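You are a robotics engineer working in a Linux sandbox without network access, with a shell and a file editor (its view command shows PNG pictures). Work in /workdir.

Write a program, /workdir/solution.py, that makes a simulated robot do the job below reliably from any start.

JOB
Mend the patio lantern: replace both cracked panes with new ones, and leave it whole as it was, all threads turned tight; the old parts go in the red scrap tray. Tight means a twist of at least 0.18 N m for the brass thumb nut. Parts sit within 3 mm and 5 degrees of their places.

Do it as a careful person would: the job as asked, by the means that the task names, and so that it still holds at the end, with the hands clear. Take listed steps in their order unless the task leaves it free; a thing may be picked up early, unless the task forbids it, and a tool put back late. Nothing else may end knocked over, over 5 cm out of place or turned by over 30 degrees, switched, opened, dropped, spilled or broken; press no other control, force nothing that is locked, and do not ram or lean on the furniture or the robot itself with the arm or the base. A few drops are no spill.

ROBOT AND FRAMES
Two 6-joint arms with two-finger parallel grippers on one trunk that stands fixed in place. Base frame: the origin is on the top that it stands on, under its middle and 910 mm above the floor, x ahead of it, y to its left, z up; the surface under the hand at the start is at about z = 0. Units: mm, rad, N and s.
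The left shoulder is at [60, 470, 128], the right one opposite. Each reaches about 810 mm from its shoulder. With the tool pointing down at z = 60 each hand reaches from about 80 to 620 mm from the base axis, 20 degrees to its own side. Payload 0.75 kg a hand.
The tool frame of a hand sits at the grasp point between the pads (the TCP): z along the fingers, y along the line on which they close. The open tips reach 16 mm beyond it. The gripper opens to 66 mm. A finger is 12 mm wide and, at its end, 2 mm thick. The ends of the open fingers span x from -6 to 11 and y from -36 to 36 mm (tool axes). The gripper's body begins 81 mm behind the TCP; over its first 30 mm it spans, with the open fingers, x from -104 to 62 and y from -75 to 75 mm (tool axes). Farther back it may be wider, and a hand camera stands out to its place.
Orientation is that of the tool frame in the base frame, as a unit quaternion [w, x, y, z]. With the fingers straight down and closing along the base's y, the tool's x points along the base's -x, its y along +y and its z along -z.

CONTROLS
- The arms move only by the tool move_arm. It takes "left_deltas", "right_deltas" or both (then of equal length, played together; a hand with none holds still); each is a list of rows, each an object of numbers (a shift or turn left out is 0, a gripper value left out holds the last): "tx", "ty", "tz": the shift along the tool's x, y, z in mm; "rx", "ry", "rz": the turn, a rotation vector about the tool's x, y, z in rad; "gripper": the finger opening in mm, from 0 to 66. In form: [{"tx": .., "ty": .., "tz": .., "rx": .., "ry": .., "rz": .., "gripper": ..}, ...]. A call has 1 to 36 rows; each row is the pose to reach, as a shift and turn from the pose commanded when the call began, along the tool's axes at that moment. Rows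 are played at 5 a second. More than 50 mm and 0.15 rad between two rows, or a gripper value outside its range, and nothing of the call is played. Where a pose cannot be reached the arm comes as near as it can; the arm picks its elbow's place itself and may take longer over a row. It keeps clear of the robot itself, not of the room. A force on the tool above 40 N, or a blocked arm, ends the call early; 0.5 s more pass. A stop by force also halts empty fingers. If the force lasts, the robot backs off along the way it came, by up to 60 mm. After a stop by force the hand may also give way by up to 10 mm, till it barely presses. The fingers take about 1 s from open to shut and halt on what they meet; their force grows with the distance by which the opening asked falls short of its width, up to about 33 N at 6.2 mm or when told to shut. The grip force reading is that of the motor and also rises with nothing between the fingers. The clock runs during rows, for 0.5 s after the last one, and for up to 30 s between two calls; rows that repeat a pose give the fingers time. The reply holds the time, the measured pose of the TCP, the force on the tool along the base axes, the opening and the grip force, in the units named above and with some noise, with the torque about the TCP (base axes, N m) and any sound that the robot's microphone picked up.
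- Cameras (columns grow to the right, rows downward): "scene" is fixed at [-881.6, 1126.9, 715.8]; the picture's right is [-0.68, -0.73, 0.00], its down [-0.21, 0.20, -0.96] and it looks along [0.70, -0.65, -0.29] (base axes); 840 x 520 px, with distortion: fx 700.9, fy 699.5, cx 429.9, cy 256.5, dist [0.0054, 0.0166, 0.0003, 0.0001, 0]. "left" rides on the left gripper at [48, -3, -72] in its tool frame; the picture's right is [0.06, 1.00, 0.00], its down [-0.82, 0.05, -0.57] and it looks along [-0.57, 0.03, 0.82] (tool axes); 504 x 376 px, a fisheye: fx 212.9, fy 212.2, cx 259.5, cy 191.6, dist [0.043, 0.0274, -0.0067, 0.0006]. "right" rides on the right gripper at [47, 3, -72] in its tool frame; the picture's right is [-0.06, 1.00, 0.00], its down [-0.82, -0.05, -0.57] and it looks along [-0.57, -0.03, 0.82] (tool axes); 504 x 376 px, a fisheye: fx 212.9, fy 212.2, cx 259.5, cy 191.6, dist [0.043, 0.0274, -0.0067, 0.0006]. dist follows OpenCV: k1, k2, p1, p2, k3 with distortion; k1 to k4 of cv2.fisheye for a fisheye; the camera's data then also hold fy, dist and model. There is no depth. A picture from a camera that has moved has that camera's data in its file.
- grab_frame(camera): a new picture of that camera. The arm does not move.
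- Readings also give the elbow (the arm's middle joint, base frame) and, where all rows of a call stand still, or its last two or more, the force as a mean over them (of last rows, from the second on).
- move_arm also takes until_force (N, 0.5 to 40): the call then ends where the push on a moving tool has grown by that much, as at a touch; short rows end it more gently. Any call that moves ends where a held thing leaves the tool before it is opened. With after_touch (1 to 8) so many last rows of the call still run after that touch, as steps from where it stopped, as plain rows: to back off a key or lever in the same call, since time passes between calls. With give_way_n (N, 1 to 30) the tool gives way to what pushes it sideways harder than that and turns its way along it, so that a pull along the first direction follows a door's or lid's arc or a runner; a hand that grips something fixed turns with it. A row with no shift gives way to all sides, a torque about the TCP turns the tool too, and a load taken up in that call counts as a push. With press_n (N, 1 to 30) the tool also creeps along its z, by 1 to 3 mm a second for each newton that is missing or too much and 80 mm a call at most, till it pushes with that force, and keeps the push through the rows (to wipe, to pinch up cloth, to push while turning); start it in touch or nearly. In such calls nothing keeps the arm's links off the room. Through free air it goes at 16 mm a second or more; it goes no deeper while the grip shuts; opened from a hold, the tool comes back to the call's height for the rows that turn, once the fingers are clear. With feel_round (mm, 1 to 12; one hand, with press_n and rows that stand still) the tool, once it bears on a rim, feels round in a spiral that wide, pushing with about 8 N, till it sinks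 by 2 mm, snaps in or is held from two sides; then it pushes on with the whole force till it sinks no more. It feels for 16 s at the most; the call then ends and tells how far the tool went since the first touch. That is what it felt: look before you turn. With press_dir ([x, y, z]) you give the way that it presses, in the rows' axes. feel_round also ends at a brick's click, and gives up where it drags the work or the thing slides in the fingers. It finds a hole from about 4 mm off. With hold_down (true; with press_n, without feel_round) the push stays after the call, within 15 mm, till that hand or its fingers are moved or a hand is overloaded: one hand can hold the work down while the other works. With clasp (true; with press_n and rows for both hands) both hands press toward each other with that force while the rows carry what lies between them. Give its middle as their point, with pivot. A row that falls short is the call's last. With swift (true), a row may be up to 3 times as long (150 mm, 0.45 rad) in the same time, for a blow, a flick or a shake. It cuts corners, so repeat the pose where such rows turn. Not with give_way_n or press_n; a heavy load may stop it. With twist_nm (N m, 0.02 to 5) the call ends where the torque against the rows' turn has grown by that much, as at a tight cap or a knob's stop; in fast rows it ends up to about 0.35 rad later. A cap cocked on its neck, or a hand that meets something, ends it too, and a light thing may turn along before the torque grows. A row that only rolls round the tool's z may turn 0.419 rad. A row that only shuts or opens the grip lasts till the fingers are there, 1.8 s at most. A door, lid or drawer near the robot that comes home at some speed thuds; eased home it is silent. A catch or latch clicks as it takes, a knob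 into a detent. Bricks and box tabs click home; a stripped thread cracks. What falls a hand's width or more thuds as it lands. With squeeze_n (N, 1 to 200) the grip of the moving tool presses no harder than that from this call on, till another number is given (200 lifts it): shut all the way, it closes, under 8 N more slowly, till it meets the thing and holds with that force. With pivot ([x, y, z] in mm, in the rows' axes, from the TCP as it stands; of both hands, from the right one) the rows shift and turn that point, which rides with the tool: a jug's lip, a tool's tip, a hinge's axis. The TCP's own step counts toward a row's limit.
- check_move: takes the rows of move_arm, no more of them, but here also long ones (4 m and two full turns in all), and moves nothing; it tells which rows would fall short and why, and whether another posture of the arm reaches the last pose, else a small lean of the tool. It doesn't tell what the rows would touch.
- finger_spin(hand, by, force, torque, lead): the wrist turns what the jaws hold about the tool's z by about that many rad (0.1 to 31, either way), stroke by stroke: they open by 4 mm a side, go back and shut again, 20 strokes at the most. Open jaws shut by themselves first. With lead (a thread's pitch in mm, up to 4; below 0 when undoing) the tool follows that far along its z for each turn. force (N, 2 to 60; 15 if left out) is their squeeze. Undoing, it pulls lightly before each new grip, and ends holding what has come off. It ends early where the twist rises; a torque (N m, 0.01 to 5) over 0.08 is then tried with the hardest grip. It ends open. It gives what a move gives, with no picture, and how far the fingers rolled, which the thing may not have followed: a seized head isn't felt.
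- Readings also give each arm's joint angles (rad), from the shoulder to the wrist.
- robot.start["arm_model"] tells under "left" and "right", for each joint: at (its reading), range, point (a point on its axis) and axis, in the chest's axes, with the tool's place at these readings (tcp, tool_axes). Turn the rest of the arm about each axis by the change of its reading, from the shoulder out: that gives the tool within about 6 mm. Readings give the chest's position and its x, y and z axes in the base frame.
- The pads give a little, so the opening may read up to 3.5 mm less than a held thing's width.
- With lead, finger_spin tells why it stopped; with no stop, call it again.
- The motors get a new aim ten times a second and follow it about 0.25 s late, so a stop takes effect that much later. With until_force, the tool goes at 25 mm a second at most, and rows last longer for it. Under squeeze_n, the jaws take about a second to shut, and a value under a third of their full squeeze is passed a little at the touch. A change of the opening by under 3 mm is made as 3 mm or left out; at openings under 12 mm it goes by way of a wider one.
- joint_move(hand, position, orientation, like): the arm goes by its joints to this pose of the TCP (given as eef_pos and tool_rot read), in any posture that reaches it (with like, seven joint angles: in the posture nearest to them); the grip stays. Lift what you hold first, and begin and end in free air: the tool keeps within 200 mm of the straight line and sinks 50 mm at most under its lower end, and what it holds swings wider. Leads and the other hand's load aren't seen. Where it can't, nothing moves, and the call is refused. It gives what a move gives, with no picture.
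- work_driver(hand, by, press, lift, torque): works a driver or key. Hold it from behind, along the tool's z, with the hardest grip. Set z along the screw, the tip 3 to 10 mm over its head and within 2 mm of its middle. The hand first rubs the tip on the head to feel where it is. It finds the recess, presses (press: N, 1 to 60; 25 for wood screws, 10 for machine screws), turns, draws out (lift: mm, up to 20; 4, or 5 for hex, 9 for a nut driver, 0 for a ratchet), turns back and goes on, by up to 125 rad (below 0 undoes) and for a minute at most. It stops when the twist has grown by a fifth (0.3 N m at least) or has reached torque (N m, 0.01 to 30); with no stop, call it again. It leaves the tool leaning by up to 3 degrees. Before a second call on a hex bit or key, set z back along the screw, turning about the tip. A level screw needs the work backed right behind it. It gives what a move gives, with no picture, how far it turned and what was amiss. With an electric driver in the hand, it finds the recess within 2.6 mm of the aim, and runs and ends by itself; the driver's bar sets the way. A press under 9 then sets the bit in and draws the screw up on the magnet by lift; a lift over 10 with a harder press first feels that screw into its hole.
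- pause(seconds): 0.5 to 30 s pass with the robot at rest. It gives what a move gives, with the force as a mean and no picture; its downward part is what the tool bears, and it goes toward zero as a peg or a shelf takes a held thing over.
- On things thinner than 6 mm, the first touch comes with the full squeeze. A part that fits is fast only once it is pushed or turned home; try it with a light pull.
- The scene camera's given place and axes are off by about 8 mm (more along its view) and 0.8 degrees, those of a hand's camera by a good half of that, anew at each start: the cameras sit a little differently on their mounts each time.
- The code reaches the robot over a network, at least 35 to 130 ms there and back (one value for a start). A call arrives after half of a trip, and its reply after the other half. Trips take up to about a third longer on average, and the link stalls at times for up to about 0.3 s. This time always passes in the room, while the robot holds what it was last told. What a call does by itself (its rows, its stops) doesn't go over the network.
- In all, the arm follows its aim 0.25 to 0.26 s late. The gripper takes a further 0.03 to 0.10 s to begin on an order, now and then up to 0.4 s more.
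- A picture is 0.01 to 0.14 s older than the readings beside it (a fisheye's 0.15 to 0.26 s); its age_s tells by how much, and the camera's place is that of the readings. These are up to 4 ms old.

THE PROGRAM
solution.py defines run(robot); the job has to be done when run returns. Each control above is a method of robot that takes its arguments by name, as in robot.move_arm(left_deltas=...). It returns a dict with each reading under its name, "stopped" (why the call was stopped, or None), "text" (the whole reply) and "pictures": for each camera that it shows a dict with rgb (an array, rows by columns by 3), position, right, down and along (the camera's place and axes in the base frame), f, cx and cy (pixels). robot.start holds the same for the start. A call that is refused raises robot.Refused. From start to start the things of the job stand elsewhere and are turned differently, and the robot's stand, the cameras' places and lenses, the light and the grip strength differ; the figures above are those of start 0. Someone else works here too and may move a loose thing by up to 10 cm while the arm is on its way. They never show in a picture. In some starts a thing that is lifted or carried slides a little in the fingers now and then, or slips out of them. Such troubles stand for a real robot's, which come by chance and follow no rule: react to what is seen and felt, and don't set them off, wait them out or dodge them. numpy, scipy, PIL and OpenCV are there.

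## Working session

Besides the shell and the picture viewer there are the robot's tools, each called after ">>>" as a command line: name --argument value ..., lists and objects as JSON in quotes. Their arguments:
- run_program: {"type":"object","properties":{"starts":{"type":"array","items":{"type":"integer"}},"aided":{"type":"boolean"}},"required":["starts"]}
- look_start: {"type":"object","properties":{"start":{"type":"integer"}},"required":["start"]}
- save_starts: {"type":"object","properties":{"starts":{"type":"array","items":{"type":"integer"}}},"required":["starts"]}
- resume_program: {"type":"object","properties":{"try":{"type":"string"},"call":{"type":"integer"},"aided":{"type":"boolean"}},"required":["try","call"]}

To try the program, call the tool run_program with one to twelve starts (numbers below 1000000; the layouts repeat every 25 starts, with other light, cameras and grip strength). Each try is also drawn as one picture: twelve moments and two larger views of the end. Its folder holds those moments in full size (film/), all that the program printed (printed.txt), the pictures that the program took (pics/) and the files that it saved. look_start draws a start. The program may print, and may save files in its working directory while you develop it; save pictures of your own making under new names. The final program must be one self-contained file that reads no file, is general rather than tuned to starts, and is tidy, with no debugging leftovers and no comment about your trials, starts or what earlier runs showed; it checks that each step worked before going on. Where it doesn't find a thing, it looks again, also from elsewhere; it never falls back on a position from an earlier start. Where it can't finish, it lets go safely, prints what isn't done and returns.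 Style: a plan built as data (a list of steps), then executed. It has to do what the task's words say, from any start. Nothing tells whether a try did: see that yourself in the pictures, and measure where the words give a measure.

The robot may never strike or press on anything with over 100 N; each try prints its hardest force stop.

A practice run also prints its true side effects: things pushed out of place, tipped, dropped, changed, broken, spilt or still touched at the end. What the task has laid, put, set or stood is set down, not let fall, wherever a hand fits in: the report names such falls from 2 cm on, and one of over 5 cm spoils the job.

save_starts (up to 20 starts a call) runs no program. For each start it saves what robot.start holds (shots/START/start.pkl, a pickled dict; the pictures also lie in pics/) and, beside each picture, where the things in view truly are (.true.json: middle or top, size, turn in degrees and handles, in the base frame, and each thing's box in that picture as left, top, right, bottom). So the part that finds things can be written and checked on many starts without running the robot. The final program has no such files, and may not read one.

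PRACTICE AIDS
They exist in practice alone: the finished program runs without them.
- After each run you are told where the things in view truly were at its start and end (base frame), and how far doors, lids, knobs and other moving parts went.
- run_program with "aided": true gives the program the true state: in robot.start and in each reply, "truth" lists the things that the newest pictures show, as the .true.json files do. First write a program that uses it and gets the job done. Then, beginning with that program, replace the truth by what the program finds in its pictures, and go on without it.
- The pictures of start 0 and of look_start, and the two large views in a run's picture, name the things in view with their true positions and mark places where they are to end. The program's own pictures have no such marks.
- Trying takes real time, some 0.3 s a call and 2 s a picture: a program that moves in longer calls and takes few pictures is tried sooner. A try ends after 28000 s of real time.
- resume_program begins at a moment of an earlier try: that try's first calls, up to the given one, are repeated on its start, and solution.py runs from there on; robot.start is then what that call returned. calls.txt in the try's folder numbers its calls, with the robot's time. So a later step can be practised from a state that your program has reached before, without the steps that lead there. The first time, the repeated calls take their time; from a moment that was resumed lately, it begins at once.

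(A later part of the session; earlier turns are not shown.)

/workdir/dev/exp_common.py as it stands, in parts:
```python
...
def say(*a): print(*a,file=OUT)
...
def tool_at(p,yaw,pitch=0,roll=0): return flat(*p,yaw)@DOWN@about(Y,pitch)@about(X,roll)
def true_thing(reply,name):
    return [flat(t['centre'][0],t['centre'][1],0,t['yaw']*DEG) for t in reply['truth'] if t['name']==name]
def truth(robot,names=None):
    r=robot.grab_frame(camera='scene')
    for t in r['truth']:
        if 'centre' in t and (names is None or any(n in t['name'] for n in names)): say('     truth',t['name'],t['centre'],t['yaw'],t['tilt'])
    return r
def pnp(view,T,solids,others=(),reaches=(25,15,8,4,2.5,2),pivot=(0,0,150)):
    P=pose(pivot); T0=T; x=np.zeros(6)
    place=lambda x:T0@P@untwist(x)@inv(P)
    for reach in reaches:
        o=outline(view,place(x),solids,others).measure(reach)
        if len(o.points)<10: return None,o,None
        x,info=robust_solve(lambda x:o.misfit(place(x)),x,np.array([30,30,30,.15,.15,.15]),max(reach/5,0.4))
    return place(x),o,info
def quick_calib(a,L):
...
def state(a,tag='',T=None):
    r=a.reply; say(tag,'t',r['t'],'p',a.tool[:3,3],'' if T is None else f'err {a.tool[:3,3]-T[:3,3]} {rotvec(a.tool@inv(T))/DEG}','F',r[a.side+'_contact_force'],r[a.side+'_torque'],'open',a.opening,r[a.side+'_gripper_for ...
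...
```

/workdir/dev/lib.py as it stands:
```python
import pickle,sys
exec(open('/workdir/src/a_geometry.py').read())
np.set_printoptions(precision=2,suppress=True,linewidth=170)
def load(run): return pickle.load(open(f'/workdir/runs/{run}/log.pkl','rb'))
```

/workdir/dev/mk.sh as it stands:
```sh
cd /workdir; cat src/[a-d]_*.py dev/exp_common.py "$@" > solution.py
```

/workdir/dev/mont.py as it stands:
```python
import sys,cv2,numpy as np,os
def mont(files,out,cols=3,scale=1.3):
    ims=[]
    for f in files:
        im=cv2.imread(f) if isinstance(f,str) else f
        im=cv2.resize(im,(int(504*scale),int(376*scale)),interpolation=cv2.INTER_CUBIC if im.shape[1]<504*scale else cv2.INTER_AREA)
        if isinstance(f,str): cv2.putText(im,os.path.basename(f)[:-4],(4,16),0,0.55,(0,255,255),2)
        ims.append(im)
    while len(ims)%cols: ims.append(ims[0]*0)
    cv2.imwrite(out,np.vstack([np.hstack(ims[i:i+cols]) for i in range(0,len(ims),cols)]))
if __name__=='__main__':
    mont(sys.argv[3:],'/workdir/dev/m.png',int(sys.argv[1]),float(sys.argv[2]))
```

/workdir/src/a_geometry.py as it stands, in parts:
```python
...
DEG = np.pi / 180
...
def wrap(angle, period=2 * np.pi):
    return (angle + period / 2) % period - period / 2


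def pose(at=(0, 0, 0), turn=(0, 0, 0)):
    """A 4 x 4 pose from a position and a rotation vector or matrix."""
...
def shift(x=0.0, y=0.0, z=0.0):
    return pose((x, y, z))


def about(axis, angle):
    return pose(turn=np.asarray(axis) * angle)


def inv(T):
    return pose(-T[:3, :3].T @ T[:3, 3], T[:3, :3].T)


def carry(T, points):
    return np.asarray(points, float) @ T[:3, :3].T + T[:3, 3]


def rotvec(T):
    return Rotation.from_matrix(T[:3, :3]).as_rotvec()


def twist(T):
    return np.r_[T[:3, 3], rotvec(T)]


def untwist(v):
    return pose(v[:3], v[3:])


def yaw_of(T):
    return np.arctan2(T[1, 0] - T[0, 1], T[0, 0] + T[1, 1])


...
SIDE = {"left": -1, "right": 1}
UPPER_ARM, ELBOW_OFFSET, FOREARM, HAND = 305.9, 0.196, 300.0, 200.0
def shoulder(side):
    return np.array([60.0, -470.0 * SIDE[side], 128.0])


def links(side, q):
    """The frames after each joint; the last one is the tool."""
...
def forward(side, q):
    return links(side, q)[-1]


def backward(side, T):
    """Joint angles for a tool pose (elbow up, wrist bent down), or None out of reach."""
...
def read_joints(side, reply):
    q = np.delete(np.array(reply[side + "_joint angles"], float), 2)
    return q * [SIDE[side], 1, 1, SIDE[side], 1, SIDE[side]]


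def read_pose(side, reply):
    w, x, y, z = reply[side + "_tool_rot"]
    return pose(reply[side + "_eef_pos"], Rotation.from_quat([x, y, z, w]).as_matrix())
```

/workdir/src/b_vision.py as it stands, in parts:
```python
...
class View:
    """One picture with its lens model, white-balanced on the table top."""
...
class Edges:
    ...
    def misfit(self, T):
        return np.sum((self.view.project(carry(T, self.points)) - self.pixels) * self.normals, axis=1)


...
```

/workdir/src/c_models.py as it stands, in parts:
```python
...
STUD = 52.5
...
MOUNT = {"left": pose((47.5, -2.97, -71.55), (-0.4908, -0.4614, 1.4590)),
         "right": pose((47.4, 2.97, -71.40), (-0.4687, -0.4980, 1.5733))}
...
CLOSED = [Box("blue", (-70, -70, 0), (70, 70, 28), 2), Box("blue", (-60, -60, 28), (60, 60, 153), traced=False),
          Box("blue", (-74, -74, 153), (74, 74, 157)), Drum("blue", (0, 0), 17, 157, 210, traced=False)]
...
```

```bash
cd /workdir && cat > src/d_arm.py <<'EOF'

# --------------------------------------------------------------- arm control

STIFFNESS = np.array([130.0, 400.0, 250.0, 65.0, 90.0, 8.0])
JOINT_LOW = np.array([-1.10, -1.2, 0.42, -1.7, 0.15, -2.90])
JOINT_HIGH = np.array([1.315, 1.15, 2.70, 1.7, 2.16, 2.90])
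ROW_KEYS = ("tx", "ty", "tz", "rx", "ry", "rz")


class Trouble(Exception):
    """A step did not work out."""


def droop(q):
    """How far the soft joints sag under gravity, and the dead band that friction gives them."""
    upper, fore = np.sin(q[1] + ELBOW_OFFSET), np.sin(q[1] + q[2])
    sag = np.array([0, 0.0175 * upper + 0.014 * fore, 0.0066 * fore, 0, 0, 0])
    return sag, np.array([0.0021, 0.0084 * upper + 0.0156 * fore, 0.0087, 0.0032, 0.0047, 0.0024])


def leverage(side, q):
    """The joint torques, in N m, for each newton at the tool along the base axes."""
    frames = links(side, q)
    return np.array([np.cross(T[:3, axis], frames[-1][:3, 3] - T[:3, 3]) / 1000
                     for T, axis in zip(frames, (2, 1, 1, 2, 1, 2))])


class Arm:
    """One arm. Poses are true ones: the readings corrected by the calibrated joint offsets."""

    def __init__(self, robot, side):
        self.robot, self.side, self.reply = robot, side, robot.start
        self.offsets, self.mount, self.bias = np.zeros(6), MOUNT[side], np.zeros(6)
        self.guess_command()

    def call(self, control, **arguments):
        self.reply = getattr(self.robot, control)(**arguments)
        return self.reply

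    def reading(self, name):
        return np.array(self.reply[f"{self.side}_{name}"], float)

    @property
    def joints(self):
        coarse = read_joints(self.side, self.reply)
        fine = backward(self.side, read_pose(self.side, self.reply))
        if fine is None or np.abs(wrap(fine - coarse)).max() > 0.012:
            return coarse
        return coarse + wrap(fine - coarse)

    @property
    def tool(self):
        return forward(self.side, self.joints + self.offsets)

    @property
    def opening(self):
        return float(self.reading("opening"))

    def solve(self, T, margin=0.0):
        """The joint readings at a tool pose, or None where the arm can't take it."""
        q = backward(self.side, T)
        if q is None:
            return None
        q = q - self.offsets
        mirrored = q * [SIDE[self.side], 1, 1, 1, 1, 1]
        room = margin * np.array([1, 2, 5, 2, 1, 2])
        return q if np.all((mirrored > JOINT_LOW + room) & (mirrored < JOINT_HIGH - room)) else None

    def need(self, T):
        q = self.solve(T)
        if q is None:
            raise Trouble(f"the {self.side} arm can't reach {np.round(T[:3, 3])}")
        return q

    def guess_command(self):
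        """Rows count from the commanded pose; after a stop it is only known roughly."""
        self.command = forward(self.side, self.joints - droop(self.joints)[0] - self.bias)
        self.anchored = False

    def anchor(self):
        """Command the present pose in absolute terms, so that the commanded pose is known again."""
        self.bias = np.zeros(6)
        T = forward(self.side, self.joints - droop(self.joints)[0])
        x, y, z, w = map(float, Rotation.from_matrix(T[:3, :3]).as_quat())
        self.call("joint_move", hand=self.side, position=T[:3, 3].tolist(), orientation=[w, x, y, z],
                  like=self.reading("joint angles").tolist())
        self.command, self.anchored = T, True

    def play(self, commands, gripper=None, **options):
        """Send joint-space commands as rows; False if the arm was stopped or fell short."""
        poses, last = [], self.command
        for T in (forward(self.side, q) for q in commands):
            step = twist(inv(last) @ T)
            count = int(max(np.linalg.norm(step[:3]) / 48, np.linalg.norm(step[3:]) / 0.145)) + 1
            poses += [last @ untwist(step * (i + 1) / count) for i in range(count)]
            last = T
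        while poses:
            rows = []
            for T in poses[:36]:
                step = twist(inv(self.command) @ T)
                if rows and np.linalg.norm(step[3:]) > 2.8:
                    break
                rows.append(dict(zip(ROW_KEYS, map(float, step))))
                if gripper is not None:
                    rows[-1]["gripper"] = float(gripper)
            reply = self.call("move_arm", **{self.side + "_deltas": rows}, **options)
            self.command, poses = poses[len(rows) - 1], poses[len(rows):]
            if reply["stopped"] or "out of reach" in reply["text"]:
                self.guess_command()
                return False
        return True

    def follow(self, path, gripper=None, push=(0, 0, 0), lead=1.0, relax=True, start=None, **options):
        """Go through joint readings, leading each joint by its sag, its friction and the wanted push."""
        path = np.array(path)
        moves = np.diff(np.vstack([self.joints if start is None else start, path]), axis=0)
        ways = np.clip(moves * len(path) / (0.15 * np.abs(moves).sum(axis=0) + 0.0015), -1, 1)
        commands = []
        for q, way, force in zip(path, ways, np.broadcast_to(push, (len(path), 3))):
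            sag, friction = droop(q)
            rest = q - sag - self.bias + leverage(self.side, q) @ force / STIFFNESS
            commands.append(rest + lead * friction * way)
        if relax:
            commands += [commands[-1], commands[-1], rest]
        return self.play(commands, gripper, **options)

    def swing(self, T, gripper=None):
        """A free move by the joints."""
        first, last = self.joints, self.need(T)
        points = [forward(self.side, q)[:3, 3] for q in np.linspace(first, last, 6)]
        way, turn = np.linalg.norm(np.diff(points, axis=0), axis=1).sum(), np.abs(last - first)
        count = int(max(way / 34, (turn[0] + turn[5]) / 0.13, turn.max() / 0.10)) + 2
        share = np.arange(1, count + 1) / count
        share = 0.5 * share + 0.25 * (1 - np.cos(np.pi * share))
        if not self.follow(first + share[:, None] * (last - first), gripper):
            raise Trouble(f"the {self.side} arm was stopped on its way")

    def straight(self, first, last, step):
        turn, way = rotvec(last @ inv(first)), last[:3, 3] - first[:3, 3]
        count = int(max(np.linalg.norm(way), 250 * np.linalg.norm(turn)) / step) + 1
        return [self.need(pose(first[:3, 3] + way * s, (pose(turn=turn * s) @ first)[:3, :3]))
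                for s in np.arange(1, count + 1) / count]

    def line(self, T, step=12.0, **options):
        """A straight move of the tool; step is the way in mm per row."""
        return self.follow(self.straight(self.tool, T, step), **options)

    def settle(self, T, tolerance=0.8, point=(0, 0, 0), tries=8):
        """Correct in free air until a point of the tool is at its place; returns the miss."""
        goal = self.need(T)
        for attempt in range(tries + 1):
            miss = np.linalg.norm((carry(self.tool, point) - carry(T, point)) * [1, 1, 0.5])
            if attempt == tries or (miss < tolerance and np.linalg.norm(rotvec(inv(T) @ self.tool)) < 0.012):
                return miss
            error = self.joints - goal
            self.bias = self.bias + np.sign(error) * np.maximum(np.abs(error) - 0.002, 0) * (0.5 if attempt else 0.3)
            self.follow([goal])

    def grip(self, opening, squeeze=200):
        row = {"gripper": float(opening)}
        self.call("move_arm", **{self.side + "_deltas": [row, row]}, squeeze_n=squeeze)
        return self.opening

    def look(self):
        self.call("pause", seconds=0.5)
        view = View(self.robot.grab_frame(camera=self.side)["pictures"][self.side])
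        view.joints = self.joints
        view.pose = self.tool @ self.mount
        return view
EOF
cat >> dev/exp_common.py <<'EOF'
def keep(a,**k): pickle.dump(dict(offsets=a.offsets,mount=a.mount,**k),open('keep.pkl','wb'))
def restore(robot,side,run):
    k=pickle.load(open(f'/workdir/runs/{run}/keep.pkl','rb')); a=Arm(robot,side); a.offsets,a.mount=k['offsets'],k['mount']; return a,k
def relocate(a,L,solids,others=(),pivot=(0,0,150)):
    v=a.look(); M,o,info=pnp(v,inv(v.pose)@L,solids,others,pivot=pivot); N=v.pose@M
    p=carry(N,pivot); say('  pnp',p-carry(L,pivot),rotvec(N@inv(L))/DEG,len(o.points),o.wanted,np.std(o.misfit(M)).round(2))
    return pose(p-pose(turn=Z*yaw_of(N))[:3,:3]@np.array(pivot),Z*yaw_of(N))
EOF
cat > dev/exp10.py <<'EOF'
def main(robot):
    L=true_thing(robot.start,'patio lantern')[0]
    a=Arm(robot,'right'); a.anchor()
    L=quick_calib(a,L); keep(a,L=L)
    for k,s in enumerate((1,-1)):
        n=carry(L,(s*STUD,s*STUD,0)); az=np.arctan2(*(n-shoulder('right'))[1::-1])
        a.swing(tool_at((n[0],n[1],255),az),44); a.line(tool_at((n[0],n[1],205),az))
        L1=relocate(a,L,CLOSED,pivot=(s*STUD,s*STUD,170)); n=carry(L1,(s*STUD,s*STUD,175))
        T=tool_at(n,az); a.line(T,5); state(a,'down',T); say(a.settle(T)); state(a,'settled',T); a.look()
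        for i in range(6):
            r=a.call('finger_spin',hand='right',by=-6.28*(1+k),lead=-1.5,force=20); state(a,'spin',T); say(a.joints); truth(robot,['nut']); a.look()
            if a.opening<30: break
        a.guess_command(); a.line(shift(0,0,40)@a.tool,5); state(a,'up',T); a.look(); a.anchor(); state(a,'anchored',T)
        a.line(tool_at((n[0],n[1],260),az))
        P=tool_at((330+50*k,-260,260),0.6); a.swing(P); a.look(); P[2,3]=40; a.line(P,20); a.look()
        for z in (30,24,20,17,14):
            P[2,3]=z; a.line(P,4,relax=False); state(a,f'place {z}',P)
        a.grip(40); truth(robot,['nut']); P[2,3]=60; a.line(P); a.look(); P[2,3]=260; a.line(P,25)
EOF
sh dev/mk.sh dev/exp10.py
```

```text
(no output)
```

>>> run_program --starts '[8]' --aided true

```text
start 8: the program ran to its end; ended at 811 s after 128 calls; force stops 0; side effects: none; picture: runs/014_start8/film.png
truly, at the start (base frame, mm): patio lantern middle [202.0, -149.0, 85.0], turned -152.0 degrees; lantern pane middle [221.0, 62.0, 65.0], turned -96.0 degrees; lantern pane middle [274.0, 56.0, 65.0], turned -96.0 degrees; lantern pane middle [225.0, -193.0, 85.0], turned -152.0 degrees; lantern pane middle [246.0, -126.0, 85.0], turned -62.0 degrees; lantern frame middle [202.0, -149.0, 148.0], turned -152.0 degrees; lantern roof middle [202.0, -149.0, 189.0], turned -152.0 degrees; brass thumb nut middle [224.0, -78.0, 165.0], turned -152.0 degrees; brass thumb nut middle [180.0, -220.0, 165.0], turned -152.0 degrees; cracked pane middle [178.0, -105.0, 85.0], turned -152.0 degrees; scrap tray top [289.0, -431.0, 4.0], turned -85.0 degrees; red scrap tray middle [289.0, -431.0, 15.0], turned -85.0 degrees
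truly, at the end (base frame, mm): patio lantern middle [201.0, -149.0, 85.0], turned -151.0 degrees; lantern pane middle [221.0, 62.0, 65.0], turned -96.0 degrees; lantern pane middle [274.0, 56.0, 65.0], turned -96.0 degrees; lantern pane middle [225.0, -193.0, 85.0], turned -151.0 degrees; lantern pane middle [244.0, -125.0, 85.0], turned -61.0 degrees; lantern frame middle [200.0, -149.0, 148.0], turned -151.0 degrees; lantern roof middle [200.0, -149.0, 189.0], turned -151.0 degrees; brass thumb nut middle [221.0, -78.0, 171.0], turned -123.0 degrees; brass thumb nut middle [180.0, -221.0, 171.0], turned -147.0 degrees; cracked pane middle [176.0, -105.0, 85.0], turned -151.0 degrees; cracked pane middle [157.0, -173.0, 85.0], turned -61.0 degrees; scrap tray top [289.0, -431.0, 4.0], turned -85.0 degrees; red scrap tray middle [289.0, -431.0, 15.0], turned -85.0 degrees; leaflet middle [658.0, -149.0, 133.0], turned -98.0 degrees; pane block middle [247.0, 59.0, 17.0], turned -96.0 degrees
```

```bash
cd /workdir && cat runs/014_start8/out.txt | cut -c1-360
```

```text
mount [-6.76  4.14 -5.19 -0.34 -0.36 -0.18] 0.8928571428571429
offsets [-2.46 -0.04  0.03  3.47  2.39 -2.5 ] [ 0.02 -0.03 -0.  ] res [0.55 0.55 0.38 0.39 0.3  0.09]
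  pnp [-2.46  1.18  0.48] [-0.18 -0.78 -0.24] 96 84 0.72
down t 54.7 p [ 178.12 -219.    175.67] err [ 0.41 -0.22  0.2 ] [ 0.13 -0.19 -0.19] F [1.3, -0.3, -0.3] [0.05, 0.03, 0.01] open 43.8 0.1
0.47094731557491604
settled t 54.7 p [ 178.12 -219.    175.67] err [ 0.41 -0.22  0.2 ] [ 0.13 -0.19 -0.19] F [1.3, -0.3, -0.3] [0.05, 0.03, 0.01] open 43.8 0.1
   # 29 finger_spin ['fingers rolled: -6.283', 'strokes: 4']
spin t 93.8 p [ 177.33 -218.56  176.42] err [-0.39  0.23  0.94] [ 0.23  0.02 -1.36] F [-0.6, 0.4, -0.5] [0.01, -0.07, -0.01] open 38.5 0.0
[ 1.18 -0.25  2.02 -0.06  1.33  0.08]
     truth brass thumb nut [224.0, -78.0, 165.0] -152.0 0
     truth brass thumb nut [180.0, -220.0, 167.0] -142.0 0
   # 33 finger_spin ['fingers rolled: -6.283', 'strokes: 4']
spin t 130.5 p [ 177.46 -218.    176.99] err [-0.26  0.79  1.52] [ 0.21 -0.1  -3.36] F [0.5, 0.0, -0.3] [0.05, -0.07, -0.01] open 37.4 0.2
[ 1.18 -0.25  2.01 -0.06  1.34  0.11]
     truth brass thumb nut [223.0, -78.0, 165.0] -152.0 0
     truth brass thumb nut [180.0, -220.0, 168.0] -142.0 0
   # 37 finger_spin ['fingers rolled: -6.283', 'strokes: 4']
spin t 169.8 p [ 178.06 -218.13  177.54] err [0.34 0.65 2.06] [ 0.27 -0.31 -4.86] F [-0.1, 1.2, 0.4] [-0.16, 0.05, -0.03] open 37.4 0.1
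[ 1.18 -0.25  2.01 -0.06  1.34  0.14]
     truth brass thumb nut [223.0, -78.0, 165.0] -152.0 0
     truth brass thumb nut [180.0, -220.0, 169.0] -143.0 0
   # 41 finger_spin ['fingers rolled: -6.283', 'strokes: 4']
spin t 208.8 p [ 177.59 -218.43  177.23] err [-0.13  0.35  1.76] [ 0.15 -0.74 -6.31] F [1.6, 1.6, 1.7] [-0.14, 0.04, 0.02] open 37.4 0.0
[ 1.18 -0.26  2.01 -0.07  1.33  0.17]
     truth brass thumb nut [223.0, -78.0, 165.0] -152.0 0
     truth brass thumb nut [180.0, -220.0, 170.0] -144.0 0
   # 45 finger_spin ['fingers rolled: -6.283', 'strokes: 4']
spin t 247.8 p [ 178.1  -217.81  177.75] err [0.38 0.98 2.28] [ 0.31 -0.64 -7.89] F [0.2, 1.1, 1.6] [-0.14, 0.08, 0.03] open 36.4 0.1
[ 1.18 -0.25  2.01 -0.07  1.33  0.2 ]
     truth brass thumb nut [223.0, -78.0, 165.0] -152.0 0
     truth brass thumb nut [180.0, -220.0, 171.0] -146.0 0
   # 49 finger_spin ['fingers rolled: -6.283', 'strokes: 4']
spin t 286.0 p [ 177.56 -218.57  177.98] err [-0.16  0.22  2.51] [ 0.29 -0.5  -9.94] F [0.5, 1.1, 0.8] [-0.14, 0.08, 0.03] open 37.4 0.0
[ 1.18 -0.26  2.01 -0.07  1.34  0.23]
     truth brass thumb nut [223.0, -78.0, 165.0] -152.0 0
     truth brass thumb nut [180.0, -221.0, 171.0] -148.0 0
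up t 290.6 p [ 177.62 -218.63  217.35] err [-0.1   0.15 41.87] [ 0.27 -0.59 -9.74] F [0.2, 0.5, 0.6] [-0.11, 0.01, 0.01] open 37.4 0.0
anchored t 292.8 p [ 177.72 -218.53  217.44] err [ 0.01  0.25 41.97] [ 0.27 -0.59 -9.84] F [-0.6, 0.6, 0.2] [0.09, 0.01, 0.01] open 37.4 0.0
place 30 t 304.9 p [ 330.59 -259.88   31.16] err [0.59 0.12 1.16] [ 0.03  0.16 -0.  ] F [1.3, 0.5, 2.5] [-0.09, 0.12, 0.0] open 37.4 0.1
place 24 t 306.0 p [ 330.7  -259.82   25.16] err [0.7  0.18 1.16] [-0.01  0.14  0.05] F [1.4, 0.4, 2.6] [-0.08, 0.08, 0.02] open 37.4 0.0
place 20 t 307.0 p [ 330.57 -259.71   20.76] err [0.57 0.29 0.76] [-0.04  0.12  0.12] F [1.4, 0.4, 2.6] [-0.1, 0.15, -0.04] open 37.4 0.0
place 17 t 307.9 p [ 330.51 -259.97   17.86] err [0.51 0.03 0.86] [-0.05  0.1   0.1 ] F [0.0, 0.3, 2.2] [-0.06, 0.14, 0.02] open 37.4 0.1
place 14 t 308.9 p [ 330.58 -259.57   15.24] err [0.58 0.43 1.24] [-0.05 -0.02  0.07] F [1.5, 1.2, 4.7] [-0.19, 0.12, -0.03] open 37.4 0.0
     truth brass thumb nut [223.0, -78.0, 165.0] -152.0 0
     truth brass thumb nut [180.0, -221.0, 171.0] -148.0 0
  pnp [0.81 0.64 0.1 ] [-0.47 -0.33 -0.35] 219 209 0.5
down t 325.6 p [224.82 -76.96 174.79] err [ 0.25  0.41 -0.31] [-0.07 -0.11 -0.08] F [1.0, 2.9, 0.4] [-0.03, 0.04, -0.01] open 44.4 0.0
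0.5059852457993479
settled t 325.6 p [224.82 -76.96 174.79] err [ 0.25  0.41 -0.31] [-0.07 -0.11 -0.08] F [1.0, 2.9, 0.4] [-0.03, 0.04, -0.01] open 44.4 0.0
   # 82 finger_spin ['fingers rolled: -5.777', 'strokes: 4']
spin t 397.3 p [222.93 -77.17 172.71] err [-1.64  0.2  -2.39] [ -0.34   0.84 162.99] F [-0.6, -0.9, -0.5] [0.04, 0.05, -0.01] open 66.1 0.1
[ 1.22  0.24  1.44 -0.07  1.43 -2.79]
     truth brass thumb nut [223.0, -78.0, 166.0] -179.0 0
     truth brass thumb nut [180.0, -220.0, 171.0] -148.0 0
   # 86 finger_spin ['fingers rolled: -12.566', 'strokes: 6']
spin t 471.5 p [223.74 -76.68 175.11] err [-0.84  0.69  0.01] [ -0.66  -0.26 -19.13] F [0.4, 1.8, 0.7] [0.01, -0.01, 0.01] open 38.8 0.0
[ 1.22  0.24  1.43 -0.07  1.44  0.38]
     truth brass thumb nut [223.0, -78.0, 168.0] 177.0 0
     truth brass thumb nut [180.0, -220.0, 171.0] -148.0 0
   # 90 finger_spin ['fingers rolled: -9.669', 'strokes: 6']
spin t 565.9 p [225.37 -74.28 175.84] err [0.79 3.09 0.74] [ -1.06   0.03 152.82] F [-0.3, -0.4, 0.7] [0.08, -0.04, 0.01] open 65.8 0.0
[ 1.22  0.24  1.42 -0.07  1.43 -2.62]
     truth brass thumb nut [221.0, -78.0, 170.0] -3.0 0
     truth brass thumb nut [180.0, -221.0, 171.0] -147.0 0
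   # 94 finger_spin ['fingers rolled: -9.425', 'strokes: 4']
spin t 639.6 p [219.07 -78.63 181.95] err [-5.5  -1.27  6.85] [ -0.89   1.   151.29] F [-1.1, -1.1, -1.6] [0.02, 0.01, -0.01] open 66.1 0.1
[ 1.23  0.23  1.43 -0.07  1.46 -2.58]
     truth brass thumb nut [221.0, -78.0, 171.0] 176.0 0
     truth brass thumb nut [180.0, -221.0, 171.0] -147.0 0
   # 98 finger_spin ['fingers rolled: -7.33', 'strokes: 5']
spin t 706.2 p [222.81 -76.38 187.03] err [-1.76  0.99 11.93] [ -0.82   1.82 149.33] F [0.8, 0.9, -0.3] [0.01, 0.02, -0.01] open 59.5 0.0
[ 1.23  0.25  1.38 -0.07  1.49 -2.55]
     truth brass thumb nut [221.0, -78.0, 171.0] -124.0 0
     truth brass thumb nut [180.0, -221.0, 171.0] -147.0 0
   # 102 finger_spin ['fingers rolled: -12.566', 'strokes: 5']
spin t 769.0 p [221.3  -76.76 189.61] err [-3.27  0.61 14.51] [ -0.92   1.71 147.06] F [0.3, 0.8, -0.1] [-0.04, 0.05, -0.03] open 37.4 0.0
[ 1.23  0.24  1.38 -0.07  1.5  -2.51]
     truth brass thumb nut [221.0, -78.0, 171.0] -123.0 0
     truth brass thumb nut [180.0, -221.0, 171.0] -147.0 0
up t 773.5 p [221.65 -75.82 227.44] err [-2.92  1.54 52.34] [ -1.11   2.31 147.15] F [1.2, 4.3, 2.6] [-0.15, 0.01, -0.01] open 37.4 0.0
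anchored t 775.8 p [221.64 -75.91 227.37] err [-2.93  1.46 52.27] [ -0.9    2.26 147.05] F [0.7, 2.4, 1.3] [-0.13, 0.03, 0.0] open 37.4 0.0
place 30 t 799.5 p [ 379.48 -260.44   30.6 ] err [-0.52 -0.44  0.6 ] [ 0.11 -0.15 -0.02] F [1.2, 0.7, 2.5] [-0.06, 0.13, -0.02] open 37.4 0.1
place 24 t 800.5 p [ 380.06 -259.95   24.63] err [0.06 0.05 0.63] [ 0.05 -0.06 -0.06] F [0.4, 0.7, 2.5] [-0.09, 0.13, -0.06] open 37.4 0.1
place 20 t 801.6 p [ 379.92 -260.25   20.4 ] err [-0.08 -0.25  0.4 ] [ 0.05 -0.19 -0.07] F [0.2, 0.6, 2.4] [-0.05, 0.13, 0.03] open 37.4 0.1
place 17 t 802.5 p [ 379.62 -260.48   17.34] err [-0.38 -0.48  0.34] [-0.13 -0.01 -0.09] F [-2.0, -1.5, 1.8] [-0.12, 0.09, 0.01] open 37.4 0.1
place 14 t 803.4 p [ 380.7  -260.     15.38] err [ 0.7  -0.    1.38] [ 0.05 -0.32 -0.11] F [0.7, 0.7, 10.0] [-0.31, 0.15, -0.05] open 37.4 0.0
     truth brass thumb nut [221.0, -78.0, 171.0] -123.0 0
     truth brass thumb nut [180.0, -221.0, 171.0] -147.0 0
```

```bash
cd /workdir && ls runs/014_start8/pics | grep right.png | tr '\n' ' '; python3 - <<'EOF'
exec(open('/workdir/dev/lib.py').read())
C=load('014_start8')
print(C[82][2]['text']); 
EOF
python3 dev/mont.py 3 1.2 $(ls runs/014_start8/pics/*right.png | sed -n '8,10p;15,16p;20,22p;26p')
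```

```text
000_right.png 005_right.png 009_right.png 013_right.png 018_right.png 024_right.png 028_right.png 033_right.png 037_right.png 042_right.png 047_right.png 052_right.png 057_right.png 062_right.png 067_right.png 070_right.png 075_right.png 079_right.png 089_right.png 094_right.png 098_right.png 103_right.png 108_right.png 113_right.png 118_right.png 123_right.png 128_right.png 131_right.png 137_right.png 140_right.png 150_right.png t: 397.3
left_eef_pos: [301.1, 470.6, 326.5]
left_tool_rot: [-0.003, 0.001, 1.0, 0.001]
left_contact_force: [-0.8, 0.4, 0.5]
left_mean force: [0.08, -0.08, 0.1]
left_torque: [-0.02, 0.02, 0.03]
left_opening: 66.1
left_gripper_force: 0.0
left_joint angles: [-0.002, -0.335, 0.0, 1.583, -0.002, 1.899, -0.005]
left_elbow: [18.2, 470.0, 431.1]
right_eef_pos: [220.1, -66.6, 173.1]
right_tool_rot: [0.012, 0.903, 0.428, 0.035]
right_contact_force: [-0.6, -0.9, -0.5]
right_mean force: [-0.28, -0.56, -0.18]
right_torque: [0.04, 0.05, -0.01]
right_opening: 66.1
right_gripper_force: 0.1
right_joint angles: [1.223, 0.241, 0.0, 1.44, -0.068, 1.429, -2.794]
right_elbow: [104.1, -348.0, 404.9]
chest position: [-0.0, -0.0, 127.9]
chest axes: [[1.0, 0.0, 0.0], [0.0, 1.0, 0.0], [0.0, 0.0, 1.0]]
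fingers rolled: -5.777
strokes: 4
```

View /workdir/dev/m.png

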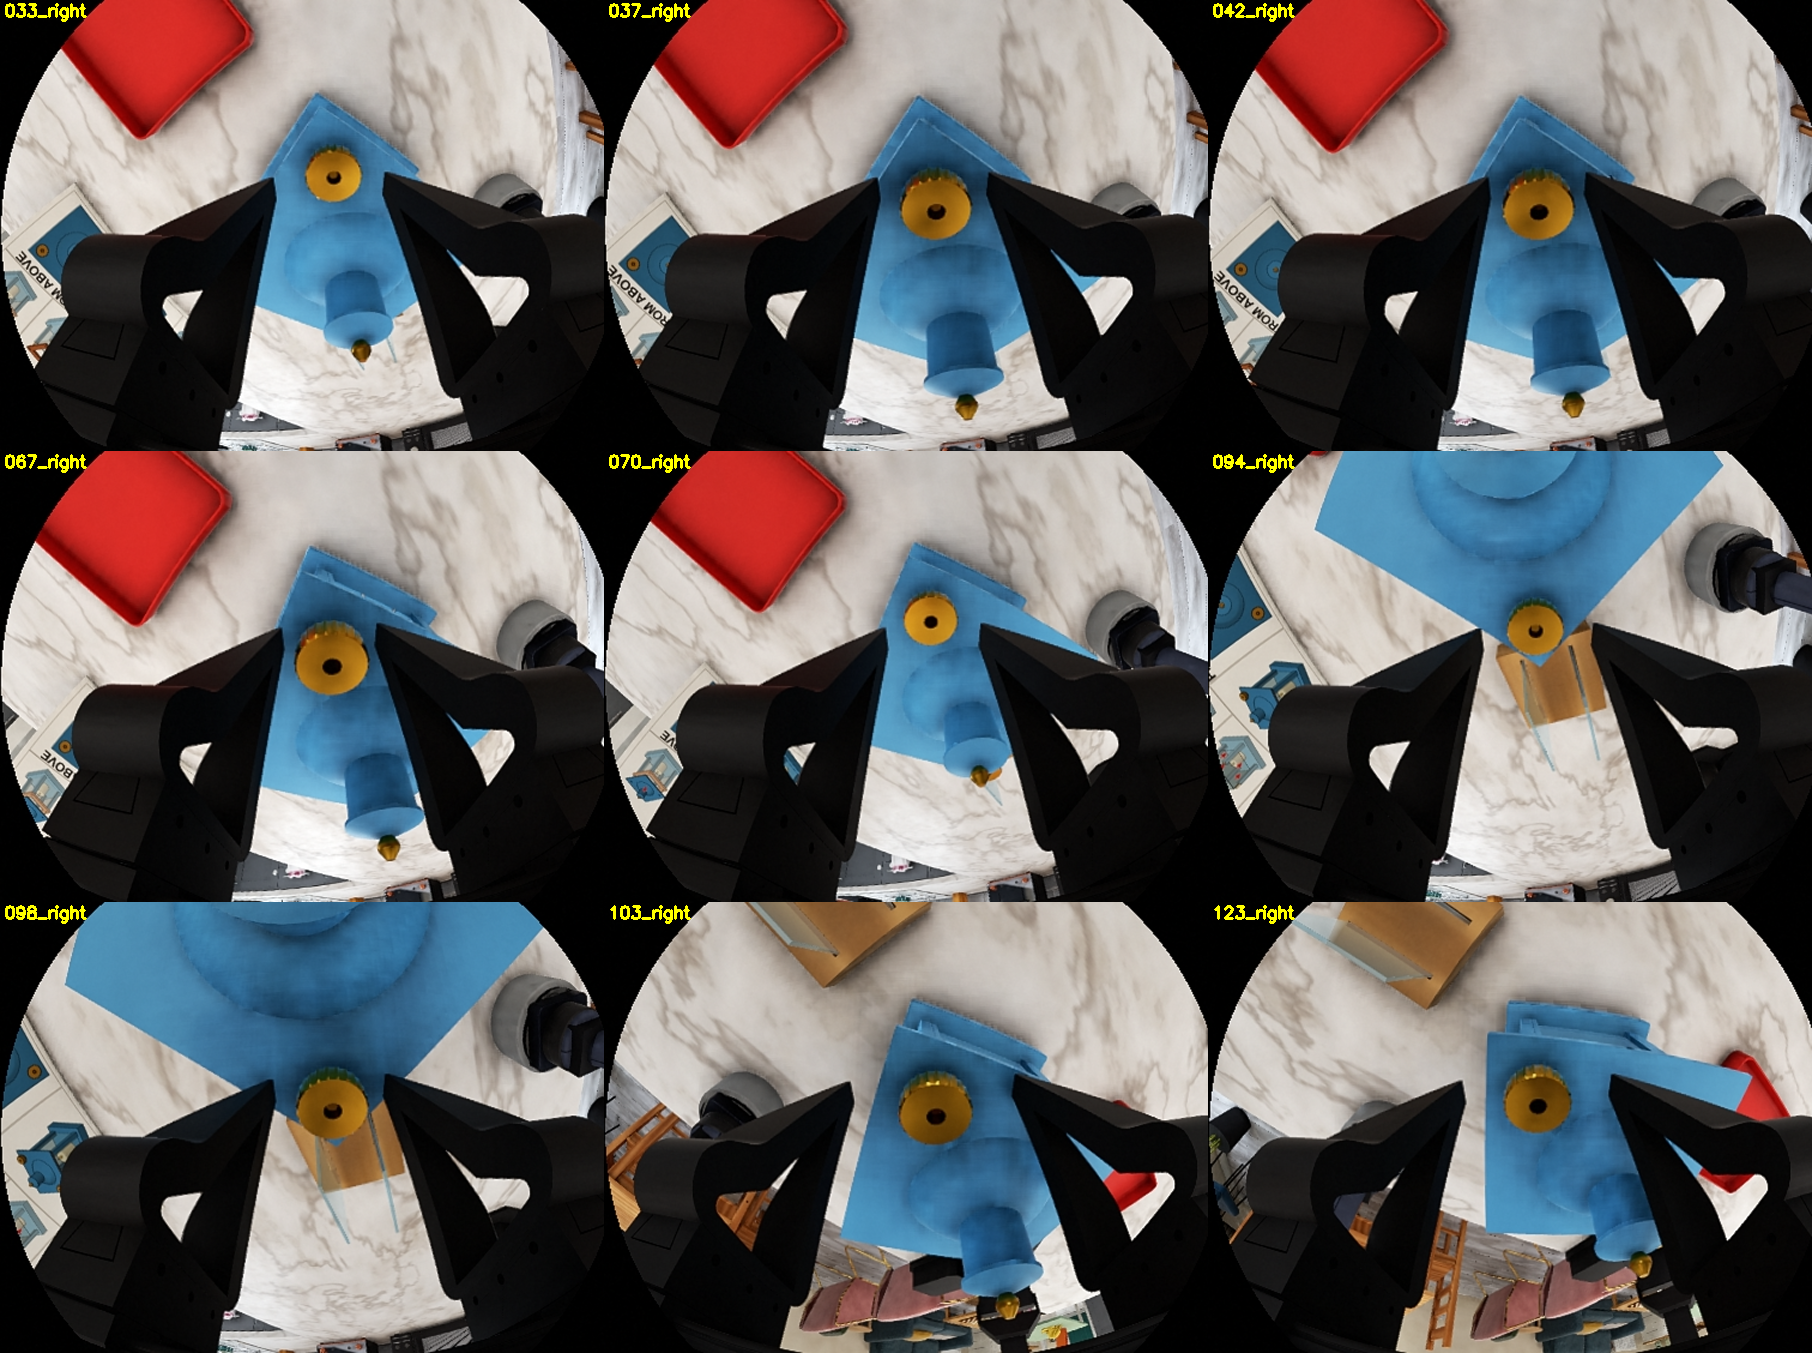

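```bash
cd /workdir && python3 - <<'EOF'
s=open('src/d_arm.py').read()
s=s.replace('''    def grip(self, opening''','''    def roll(self, angle, step=0.4, **options):
        """Turn the tool about its own axis."""
        count = int(abs(angle) / step) + 1
        rows = [{"rz": float(angle * min(i + 1, count) / count)} for i in range(count + 1)]
        self.call("move_arm", **{self.side + "_deltas": rows}, **options)
        self.command = self.command @ about(Z, angle)
        if self.reply["stopped"]:
            self.guess_command()
        return not self.reply["stopped"]

    def grip(self, opening''')
open('src/d_arm.py','w').write(s)
EOF
cat > dev/exp11.py <<'EOF'
def tz(a): return a.reading('torque')@a.tool[:3,2]
def main(robot):
    L=true_thing(robot.start,'patio lantern')[0]
    a=Arm(robot,'right'); a.anchor()
    L=quick_calib(a,L); keep(a,L=L)
    for k,s in enumerate((1,-1)):
        n=carry(L,(s*STUD,s*STUD,175.5)); az=np.arctan2(*(n-shoulder('right'))[1::-1])
        a.swing(tool_at((n[0],n[1],255),az-2.75),36)
        T=tool_at(n,az-2.75); a.line(shift(0,0,25)@T); a.line(T,5); say(a.settle(T)); state(a,'settled',T); say(a.joints)
        for i in range(10):
            a.grip(0,200 if i==0 else 15); state(a,'grip',T)
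            if i==0:
                for j in range(12):
                    a.roll(-0.015); say('  undo',j,a.joints[5].round(3),tz(a).round(3))
                a.roll(-5.3)
            else: a.roll(-5.48)
            state(a,'rolled',T); say('tz',tz(a).round(3)); z=a.tool[2,3]
            a.follow([a.joints],push=(0,0,0),lead=0,relax=False) if 0 else None
            up=a.need(shift(0,0,3)@a.tool); here=a.joints; a.follow([up,up],relax=False); state(a,'pull',T); truth(robot,['nut'])
            if a.tool[2,3]-z>1.8:
                z=a.tool[2,3]; a.line(shift(0,0,4)@a.tool,3); state(a,'pull2',T)
                if a.tool[2,3]-z>2.5: break
            a.follow([here],lead=0); a.grip(34); a.roll(5.48); T=shift(0,0,0.87)@T; say(a.settle(T,1.0))
        a.line(shift(0,0,12)@a.tool,5); state(a,'up',T); a.look(); truth(robot,['nut'])
        a.line(tool_at((n[0],n[1],255),az+2.7))
        P=tool_at((330+50*k,-260,260),0.6); a.swing(P); a.look(); P[2,3]=40; a.line(P,20); a.look()
        for z in (26,22,19,17):
            P[2,3]=z; a.line(P,4,relax=False); state(a,f'place {z}',P)
        a.grip(40); truth(robot,['nut']); P[2,3]=60; a.line(P); a.look(); P[2,3]=260; a.line(P,25)
    c=L[:3,3]; az=np.arctan2(*(c-shoulder('right'))[1::-1])
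    T=tool_at((c[0],c[1],260),az); a.swing(T,60); a.look(); T[2,3]=196; a.line(T,8); a.settle(T); a.grip(0); state(a,'roof',T); a.look()
    for z in (200,205,215,230,280):
        T[2,3]=z; a.line(T,4 if z<240 else 12); state(a,'roof up',T)
    a.look(); truth(robot,['roof'])
    P=tool_at((440,-330,280),0.35); a.swing(P); a.look(); P[2,3]=60; a.line(P,20)
    for z in (50,46,43,41):
        P[2,3]=z; a.line(P,4,relax=False); state(a,f'place {z}',P)
    a.grip(60); truth(robot,['roof']); P[2,3]=120; a.line(P); a.look(); P[2,3]=260; a.line(P,25)
    for yaw,dx,z in ((0,0,230),(1.5,0,200),(-1.5,0,200),(2.7,0,200)):
        a.swing(tool_at((c[0],c[1],z),az+yaw),66); a.look()
EOF
sh dev/mk.sh dev/exp11.py
```

```text
(no output)
```

>>> run_program --starts '[8]' --aided true

```text
start 8: the program crashed; ended at 224 s after 123 calls; force stops 0; side effects: none; picture: runs/015_start8/film.png
truly, at the start (base frame, mm): patio lantern middle [202.0, -149.0, 85.0], turned -152.0 degrees; lantern pane middle [221.0, 62.0, 65.0], turned -96.0 degrees; lantern pane middle [274.0, 56.0, 65.0], turned -96.0 degrees; lantern pane middle [225.0, -193.0, 85.0], turned -152.0 degrees; lantern pane middle [246.0, -126.0, 85.0], turned -62.0 degrees; lantern frame middle [202.0, -149.0, 148.0], turned -152.0 degrees; lantern roof middle [202.0, -149.0, 189.0], turned -152.0 degrees; brass thumb nut middle [224.0, -78.0, 165.0], turned -152.0 degrees; brass thumb nut middle [180.0, -220.0, 165.0], turned -152.0 degrees; cracked pane middle [178.0, -105.0, 85.0], turned -152.0 degrees; scrap tray top [289.0, -431.0, 4.0], turned -85.0 degrees; red scrap tray middle [289.0, -431.0, 15.0], turned -85.0 degrees
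truly, at the end (base frame, mm): patio lantern middle [202.0, -150.0, 85.0], turned -151.0 degrees; lantern pane middle [221.0, 62.0, 65.0], turned -96.0 degrees; lantern pane middle [274.0, 56.0, 65.0], turned -96.0 degrees; lantern pane middle [226.0, -194.0, 85.0], turned -151.0 degrees; lantern pane middle [246.0, -126.0, 85.0], turned -61.0 degrees; lantern frame middle [202.0, -150.0, 148.0], turned -151.0 degrees; lantern roof middle [202.0, -150.0, 189.0], turned -151.0 degrees; brass thumb nut middle [223.0, -78.0, 165.0], turned -151.0 degrees; brass thumb nut middle [182.0, -221.0, 171.0], turned 108.0 degrees; cracked pane middle [178.0, -106.0, 85.0], turned -151.0 degrees; red scrap tray middle [289.0, -431.0, 15.0], turned -85.0 degrees; pane block middle [247.0, 59.0, 17.0], turned -96.0 degrees
Traceback (most recent call last):
  File "solution.py", line 623, in run
    try: main(robot)
         ~~~~^^^^^^^
  File "solution.py", line 656, in main
    a.line(tool_at((n[0],n[1],255),az+2.7))
    ~~~~~~^^^^^^^^^^^^^^^^^^^^^^^^^^^^^^^^^
  File "solution.py", line 538, in line
    return self.follow(self.straight(self.tool, T, step), **options)
                       ~~~~~~~~~~~~~^^^^^^^^^^^^^^^^^^^^
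  File "solution.py", line 533, in straight
    return [self.need(pose(first[:3, 3] + way * s, (pose(turn=turn * s) @ first)[:3, :3]))
            ~~~~~~~~~^^^^^^^^^^^^^^^^^^^^^^^^^^^^^^^^^^^^^^^^^^^^^^^^^^^^^^^^^^^^^^^^^^^^^
  File "solution.py", line 464, in need
    raise Trouble(f"the {self.side} arm can't reach {np.round(T[:3, 3])}")
<run_path>.Trouble: the right arm can't reach [ 181. -220.  206.]
```

```bash
cd /workdir && cat runs/015_start8/out.txt | cut -c1-260 | awk 'NR<75 || NR>140'
```

```text
mount [-6.76  4.15 -5.2  -0.34 -0.36 -0.18] 0.8904761904761904
offsets [-2.46 -0.03  0.02  3.46  2.39 -2.5 ] [ 0.02 -0.03 -0.  ] res [0.71 0.49 0.38 0.41 0.38 0.1 ]
0.4035980562260421
settled t 60.3 p [ 179.91 -220.05  174.92] err [-0.27 -0.09 -0.58] [-0.01 -0.04 -0.15] F [0.0, 0.1, -0.9] [0.02, -0.03, 0.04] open 35.7 0.0
[ 1.17 -0.25  2.02 -0.06  1.33  2.8 ]
grip t 61.6 p [ 177.73 -219.5   175.1 ] err [-2.45  0.46 -0.4 ] [0.01 0.28 0.02] F [-2.6, -0.9, -0.6] [-0.03, 0.06, 0.05] open 24.1 33.1
  undo 0 2.782 0.039
  undo 1 2.764 -0.06
  undo 2 2.749 -0.021
  undo 3 2.741 -0.071
  undo 4 2.72 0.029
  undo 5 2.711 0.059
  undo 6 2.695 0.089
  undo 7 2.68 0.069
  undo 8 2.67 0.08
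  undo 9 2.655 0.059
  undo 10 2.647 0.05
  undo 11 2.623 0.07
rolled t 77.9 p [ 177.24 -218.86  175.85] err [-2.93  1.1   0.35] [ -0.09   0.49 -46.08] F [-2.7, 0.2, 0.6] [-0.02, 0.01, -0.05] open 23.1 33.0
tz 0.05
pull t 79.0 p [ 177.25 -218.76  175.95] err [-2.93  1.2   0.45] [ -0.09   0.49 -46.08] F [0.2, 2.4, -11.1] [0.12, -0.14, 0.02] open 23.1 33.3
     truth brass thumb nut [224.0, -78.0, 165.0] -152.0 0
     truth brass thumb nut [180.0, -220.0, 166.0] 154.0 0
0.7292157297743649
grip t 88.6 p [ 178.41 -219.24  176.33] err [-1.76  0.72 -0.04] [0.21 0.44 0.12] F [-2.0, 1.5, 0.0] [0.08, -0.1, -0.03] open 23.4 12.7
rolled t 92.3 p [ 178.12 -219.16  176.72] err [-2.05  0.79  0.35] [ -0.02   0.4  -46.33] F [-2.8, 0.4, -0.1] [0.08, 0.08, -0.02] open 23.4 12.8
tz 0.02
pull t 93.4 p [ 178.12 -219.16  176.82] err [-2.05  0.8   0.45] [ -0.02   0.4  -46.33] F [-0.3, 3.3, -9.4] [-0.04, -0.12, -0.01] open 23.4 13.3
     truth brass thumb nut [223.0, -78.0, 165.0] -152.0 0
     truth brass thumb nut [181.0, -221.0, 167.0] 107.0 0
0.6703518588483648
grip t 104.5 p [ 178.72 -219.1   177.88] err [-1.45  0.86  0.64] [ 0.09  0.2  -0.11] F [-2.0, 0.7, 0.3] [-0.01, 0.12, -0.06] open 23.4 12.5
rolled t 108.2 p [ 178.42 -219.06  178.09] err [-1.75  0.9   0.85] [  0.15   0.4  -46.32] F [-2.4, 0.8, 4.0] [-0.1, 0.05, -0.04] open 23.4 12.5
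tz 0.041
pull t 109.3 p [ 178.51 -219.04  178.62] err [-1.67  0.92  1.38] [  0.08   0.49 -46.31] F [-0.3, 1.5, -12.6] [0.04, -0.1, -0.04] open 23.4 12.4
     truth brass thumb nut [223.0, -78.0, 165.0] -152.0 0
     truth brass thumb nut [181.0, -221.0, 168.0] 62.0 0
0.9467667605053205
grip t 119.1 p [ 178.66 -220.2   177.9 ] err [-1.51 -0.24 -0.21] [-0.22  0.23  0.22] F [-0.7, 1.5, 3.4] [-0.2, 0.09, -0.03] open 23.4 12.9
rolled t 122.8 p [ 177.88 -219.64  178.34] err [-2.29  0.32  0.23] [ -0.17   0.43 -45.95] F [-1.8, 0.0, 2.3] [-0.11, -0.04, -0.03] open 23.4 12.2
tz 0.031
pull t 123.9 p [ 177.88 -219.64  178.44] err [-2.29  0.32  0.33] [ -0.16   0.43 -45.8 ] F [0.7, 3.0, -11.2] [0.01, -0.07, -0.06] open 23.4 12.6
     truth brass thumb nut [223.0, -78.0, 165.0] -152.0 0
     truth brass thumb nut [181.0, -221.0, 169.0] 17.0 0
0.6950148742264408
grip t 135.0 p [ 178.88 -219.57  179.  ] err [-1.29  0.39  0.02] [0.03 0.29 0.07] F [-1.7, 1.0, 0.0] [0.04, -0.01, 0.05] open 23.4 13.0
rolled t 138.7 p [ 178.4  -219.37  179.29] err [-1.78  0.59  0.31] [  0.06   0.32 -46.52] F [-1.9, 0.6, 1.2] [0.08, 0.09, -0.03] open 23.4 13.0
tz 0.03
pull t 139.7 p [ 178.38 -219.34  180.02] err [-1.79  0.62  1.04] [ -0.01   0.42 -46.29] F [-1.0, 0.9, -13.4] [0.06, -0.13, 0.04] open 23.4 12.8
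     truth brass thumb nut [223.0, -78.0, 165.0] -152.0 0
     truth brass thumb nut [181.0, -221.0, 170.0] -28.0 0
0.8554259516622691
grip t 148.1 p [ 179.08 -219.58  179.88] err [-1.1   0.38  0.03] [ 0.09  0.2  -0.41] F [0.4, 1.6, 2.0] [-0.1, -0.01, -0.03] open 23.4 12.9
rolled t 151.8 p [ 178.29 -219.35  180.09] err [-1.88  0.61  0.24] [  0.13   0.38 -47.13] F [-0.2, 0.0, 1.5] [0.06, 0.09, -0.02] open 23.4 12.9
tz 0.02
pull t 152.8 p [ 178.19 -219.35  180.19] err [-1.98  0.61  0.34] [  0.13   0.39 -46.91] F [1.2, 2.9, -10.6] [0.06, -0.11, 0.0] open 23.4 12.2
     truth brass thumb nut [223.0, -78.0, 165.0] -152.0 0
     truth brass thumb nut [181.0, -221.0, 171.0] -74.0 0
0.7174051969537114
grip t 164.2 p [ 178.98 -219.37  181.08] err [-1.19  0.58  0.36] [0.12 0.21 0.41] F [-1.2, -0.2, -1.2] [0.2, -0.02, -0.04] open 23.4 13.0
rolled t 167.9 p [ 178.88 -219.39  181.46] err [-1.29  0.57  0.74] [  0.06   0.16 -45.88] F [-2.1, 0.4, 0.4] [-0.01, 0.01, -0.03] open 23.4 13.0
tz 0.03
pull t 169.0 p [ 178.54 -219.74  182.81] err [-1.63  0.22  2.09] [ -0.08   0.36 -45.75] F [-0.4, 1.0, -2.7] [0.17, -0.08, 0.03] open 23.4 12.7
     truth brass thumb nut [223.0, -78.0, 165.0] -151.0 0
     truth brass thumb nut [181.0, -221.0, 173.0] -118.0 0
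0.642065545127378
grip t 177.3 p [ 179.26 -219.68  182.56] err [-0.92  0.28  0.97] [0.03 0.14 0.43] F [-0.2, 1.9, 1.2] [-0.08, 0.02, -0.01] open 23.4 13.0
rolled t 181.0 p [ 178.89 -219.29  182.53] err [-1.29  0.67  0.94] [  0.23   0.16 -45.77] F [-0.9, 0.8, 4.5] [-0.04, -0.04, 0.0] open 23.4 13.1
tz -0.0
pull t 182.0 p [ 178.53 -219.96  184.08] err [-1.64 -0.    2.49] [ -0.1    0.19 -45.74] F [0.6, 0.9, -0.5] [-0.14, 0.06, 0.01] open 23.4 13.1
     truth brass thumb nut [223.0, -78.0, 165.0] -151.0 0
     truth brass thumb nut [181.0, -221.0, 173.0] -163.0 1
0.88832341022918
grip t 190.2 p [ 179.19 -219.19  183.39] err [-0.98  0.77  0.93] [ 0.5  -0.06  0.26] F [0.1, 1.8, 5.1] [-0.18, 0.02, 0.0] open 23.4 14.0
```

```bash
cd /workdir && python3 - <<'EOF'
s=open('dev/exp11.py').read()
i=s.index("        T=tool_at(n,az-2.75)"); j=s.index("        P=tool_at((330")
s=s[:i].replace("az-2.75),36)","az),36)")+'''        a.line(tool_at(n+[0,0,35],az)); n=carry(relocate(a,L,CLOSED,pivot=(s*STUD,s*STUD,170)),(s*STUD,s*STUD,175.5))
        T=tool_at(n,az-2.75); a.swing(shift(0,0,30)@T); a.line(T,5); say(a.settle(T)); state(a,'settled',T)
        for i in range(10):
            a.grip(0,15); a.roll(-5.48); state(a,'rolled',T)
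            if i>=5:
                z=a.tool[2,3]; here=a.joints; up=a.need(shift(0,0,5)@a.tool); a.follow([up,up],relax=False); state(a,'pull',T); truth(robot,['nut'])
                if a.tool[2,3]-z>3: break
                a.follow([here],lead=0)
            a.grip(34); a.roll(5.48); T=shift(0,0,0.87)@T; a.settle(T,1.0)
        a.line(shift(0,0,8)@a.tool,5); state(a,'up',T); a.look(); truth(robot,['nut'])
        a.line(shift(0,0,15)@a.tool,5); a.look(); a.line(shift(0,0,50)@a.tool)
'''+s[j:]
open('dev/exp11.py','w').write(s)
EOF
sh dev/mk.sh dev/exp11.py
```

```text
(no output)
```

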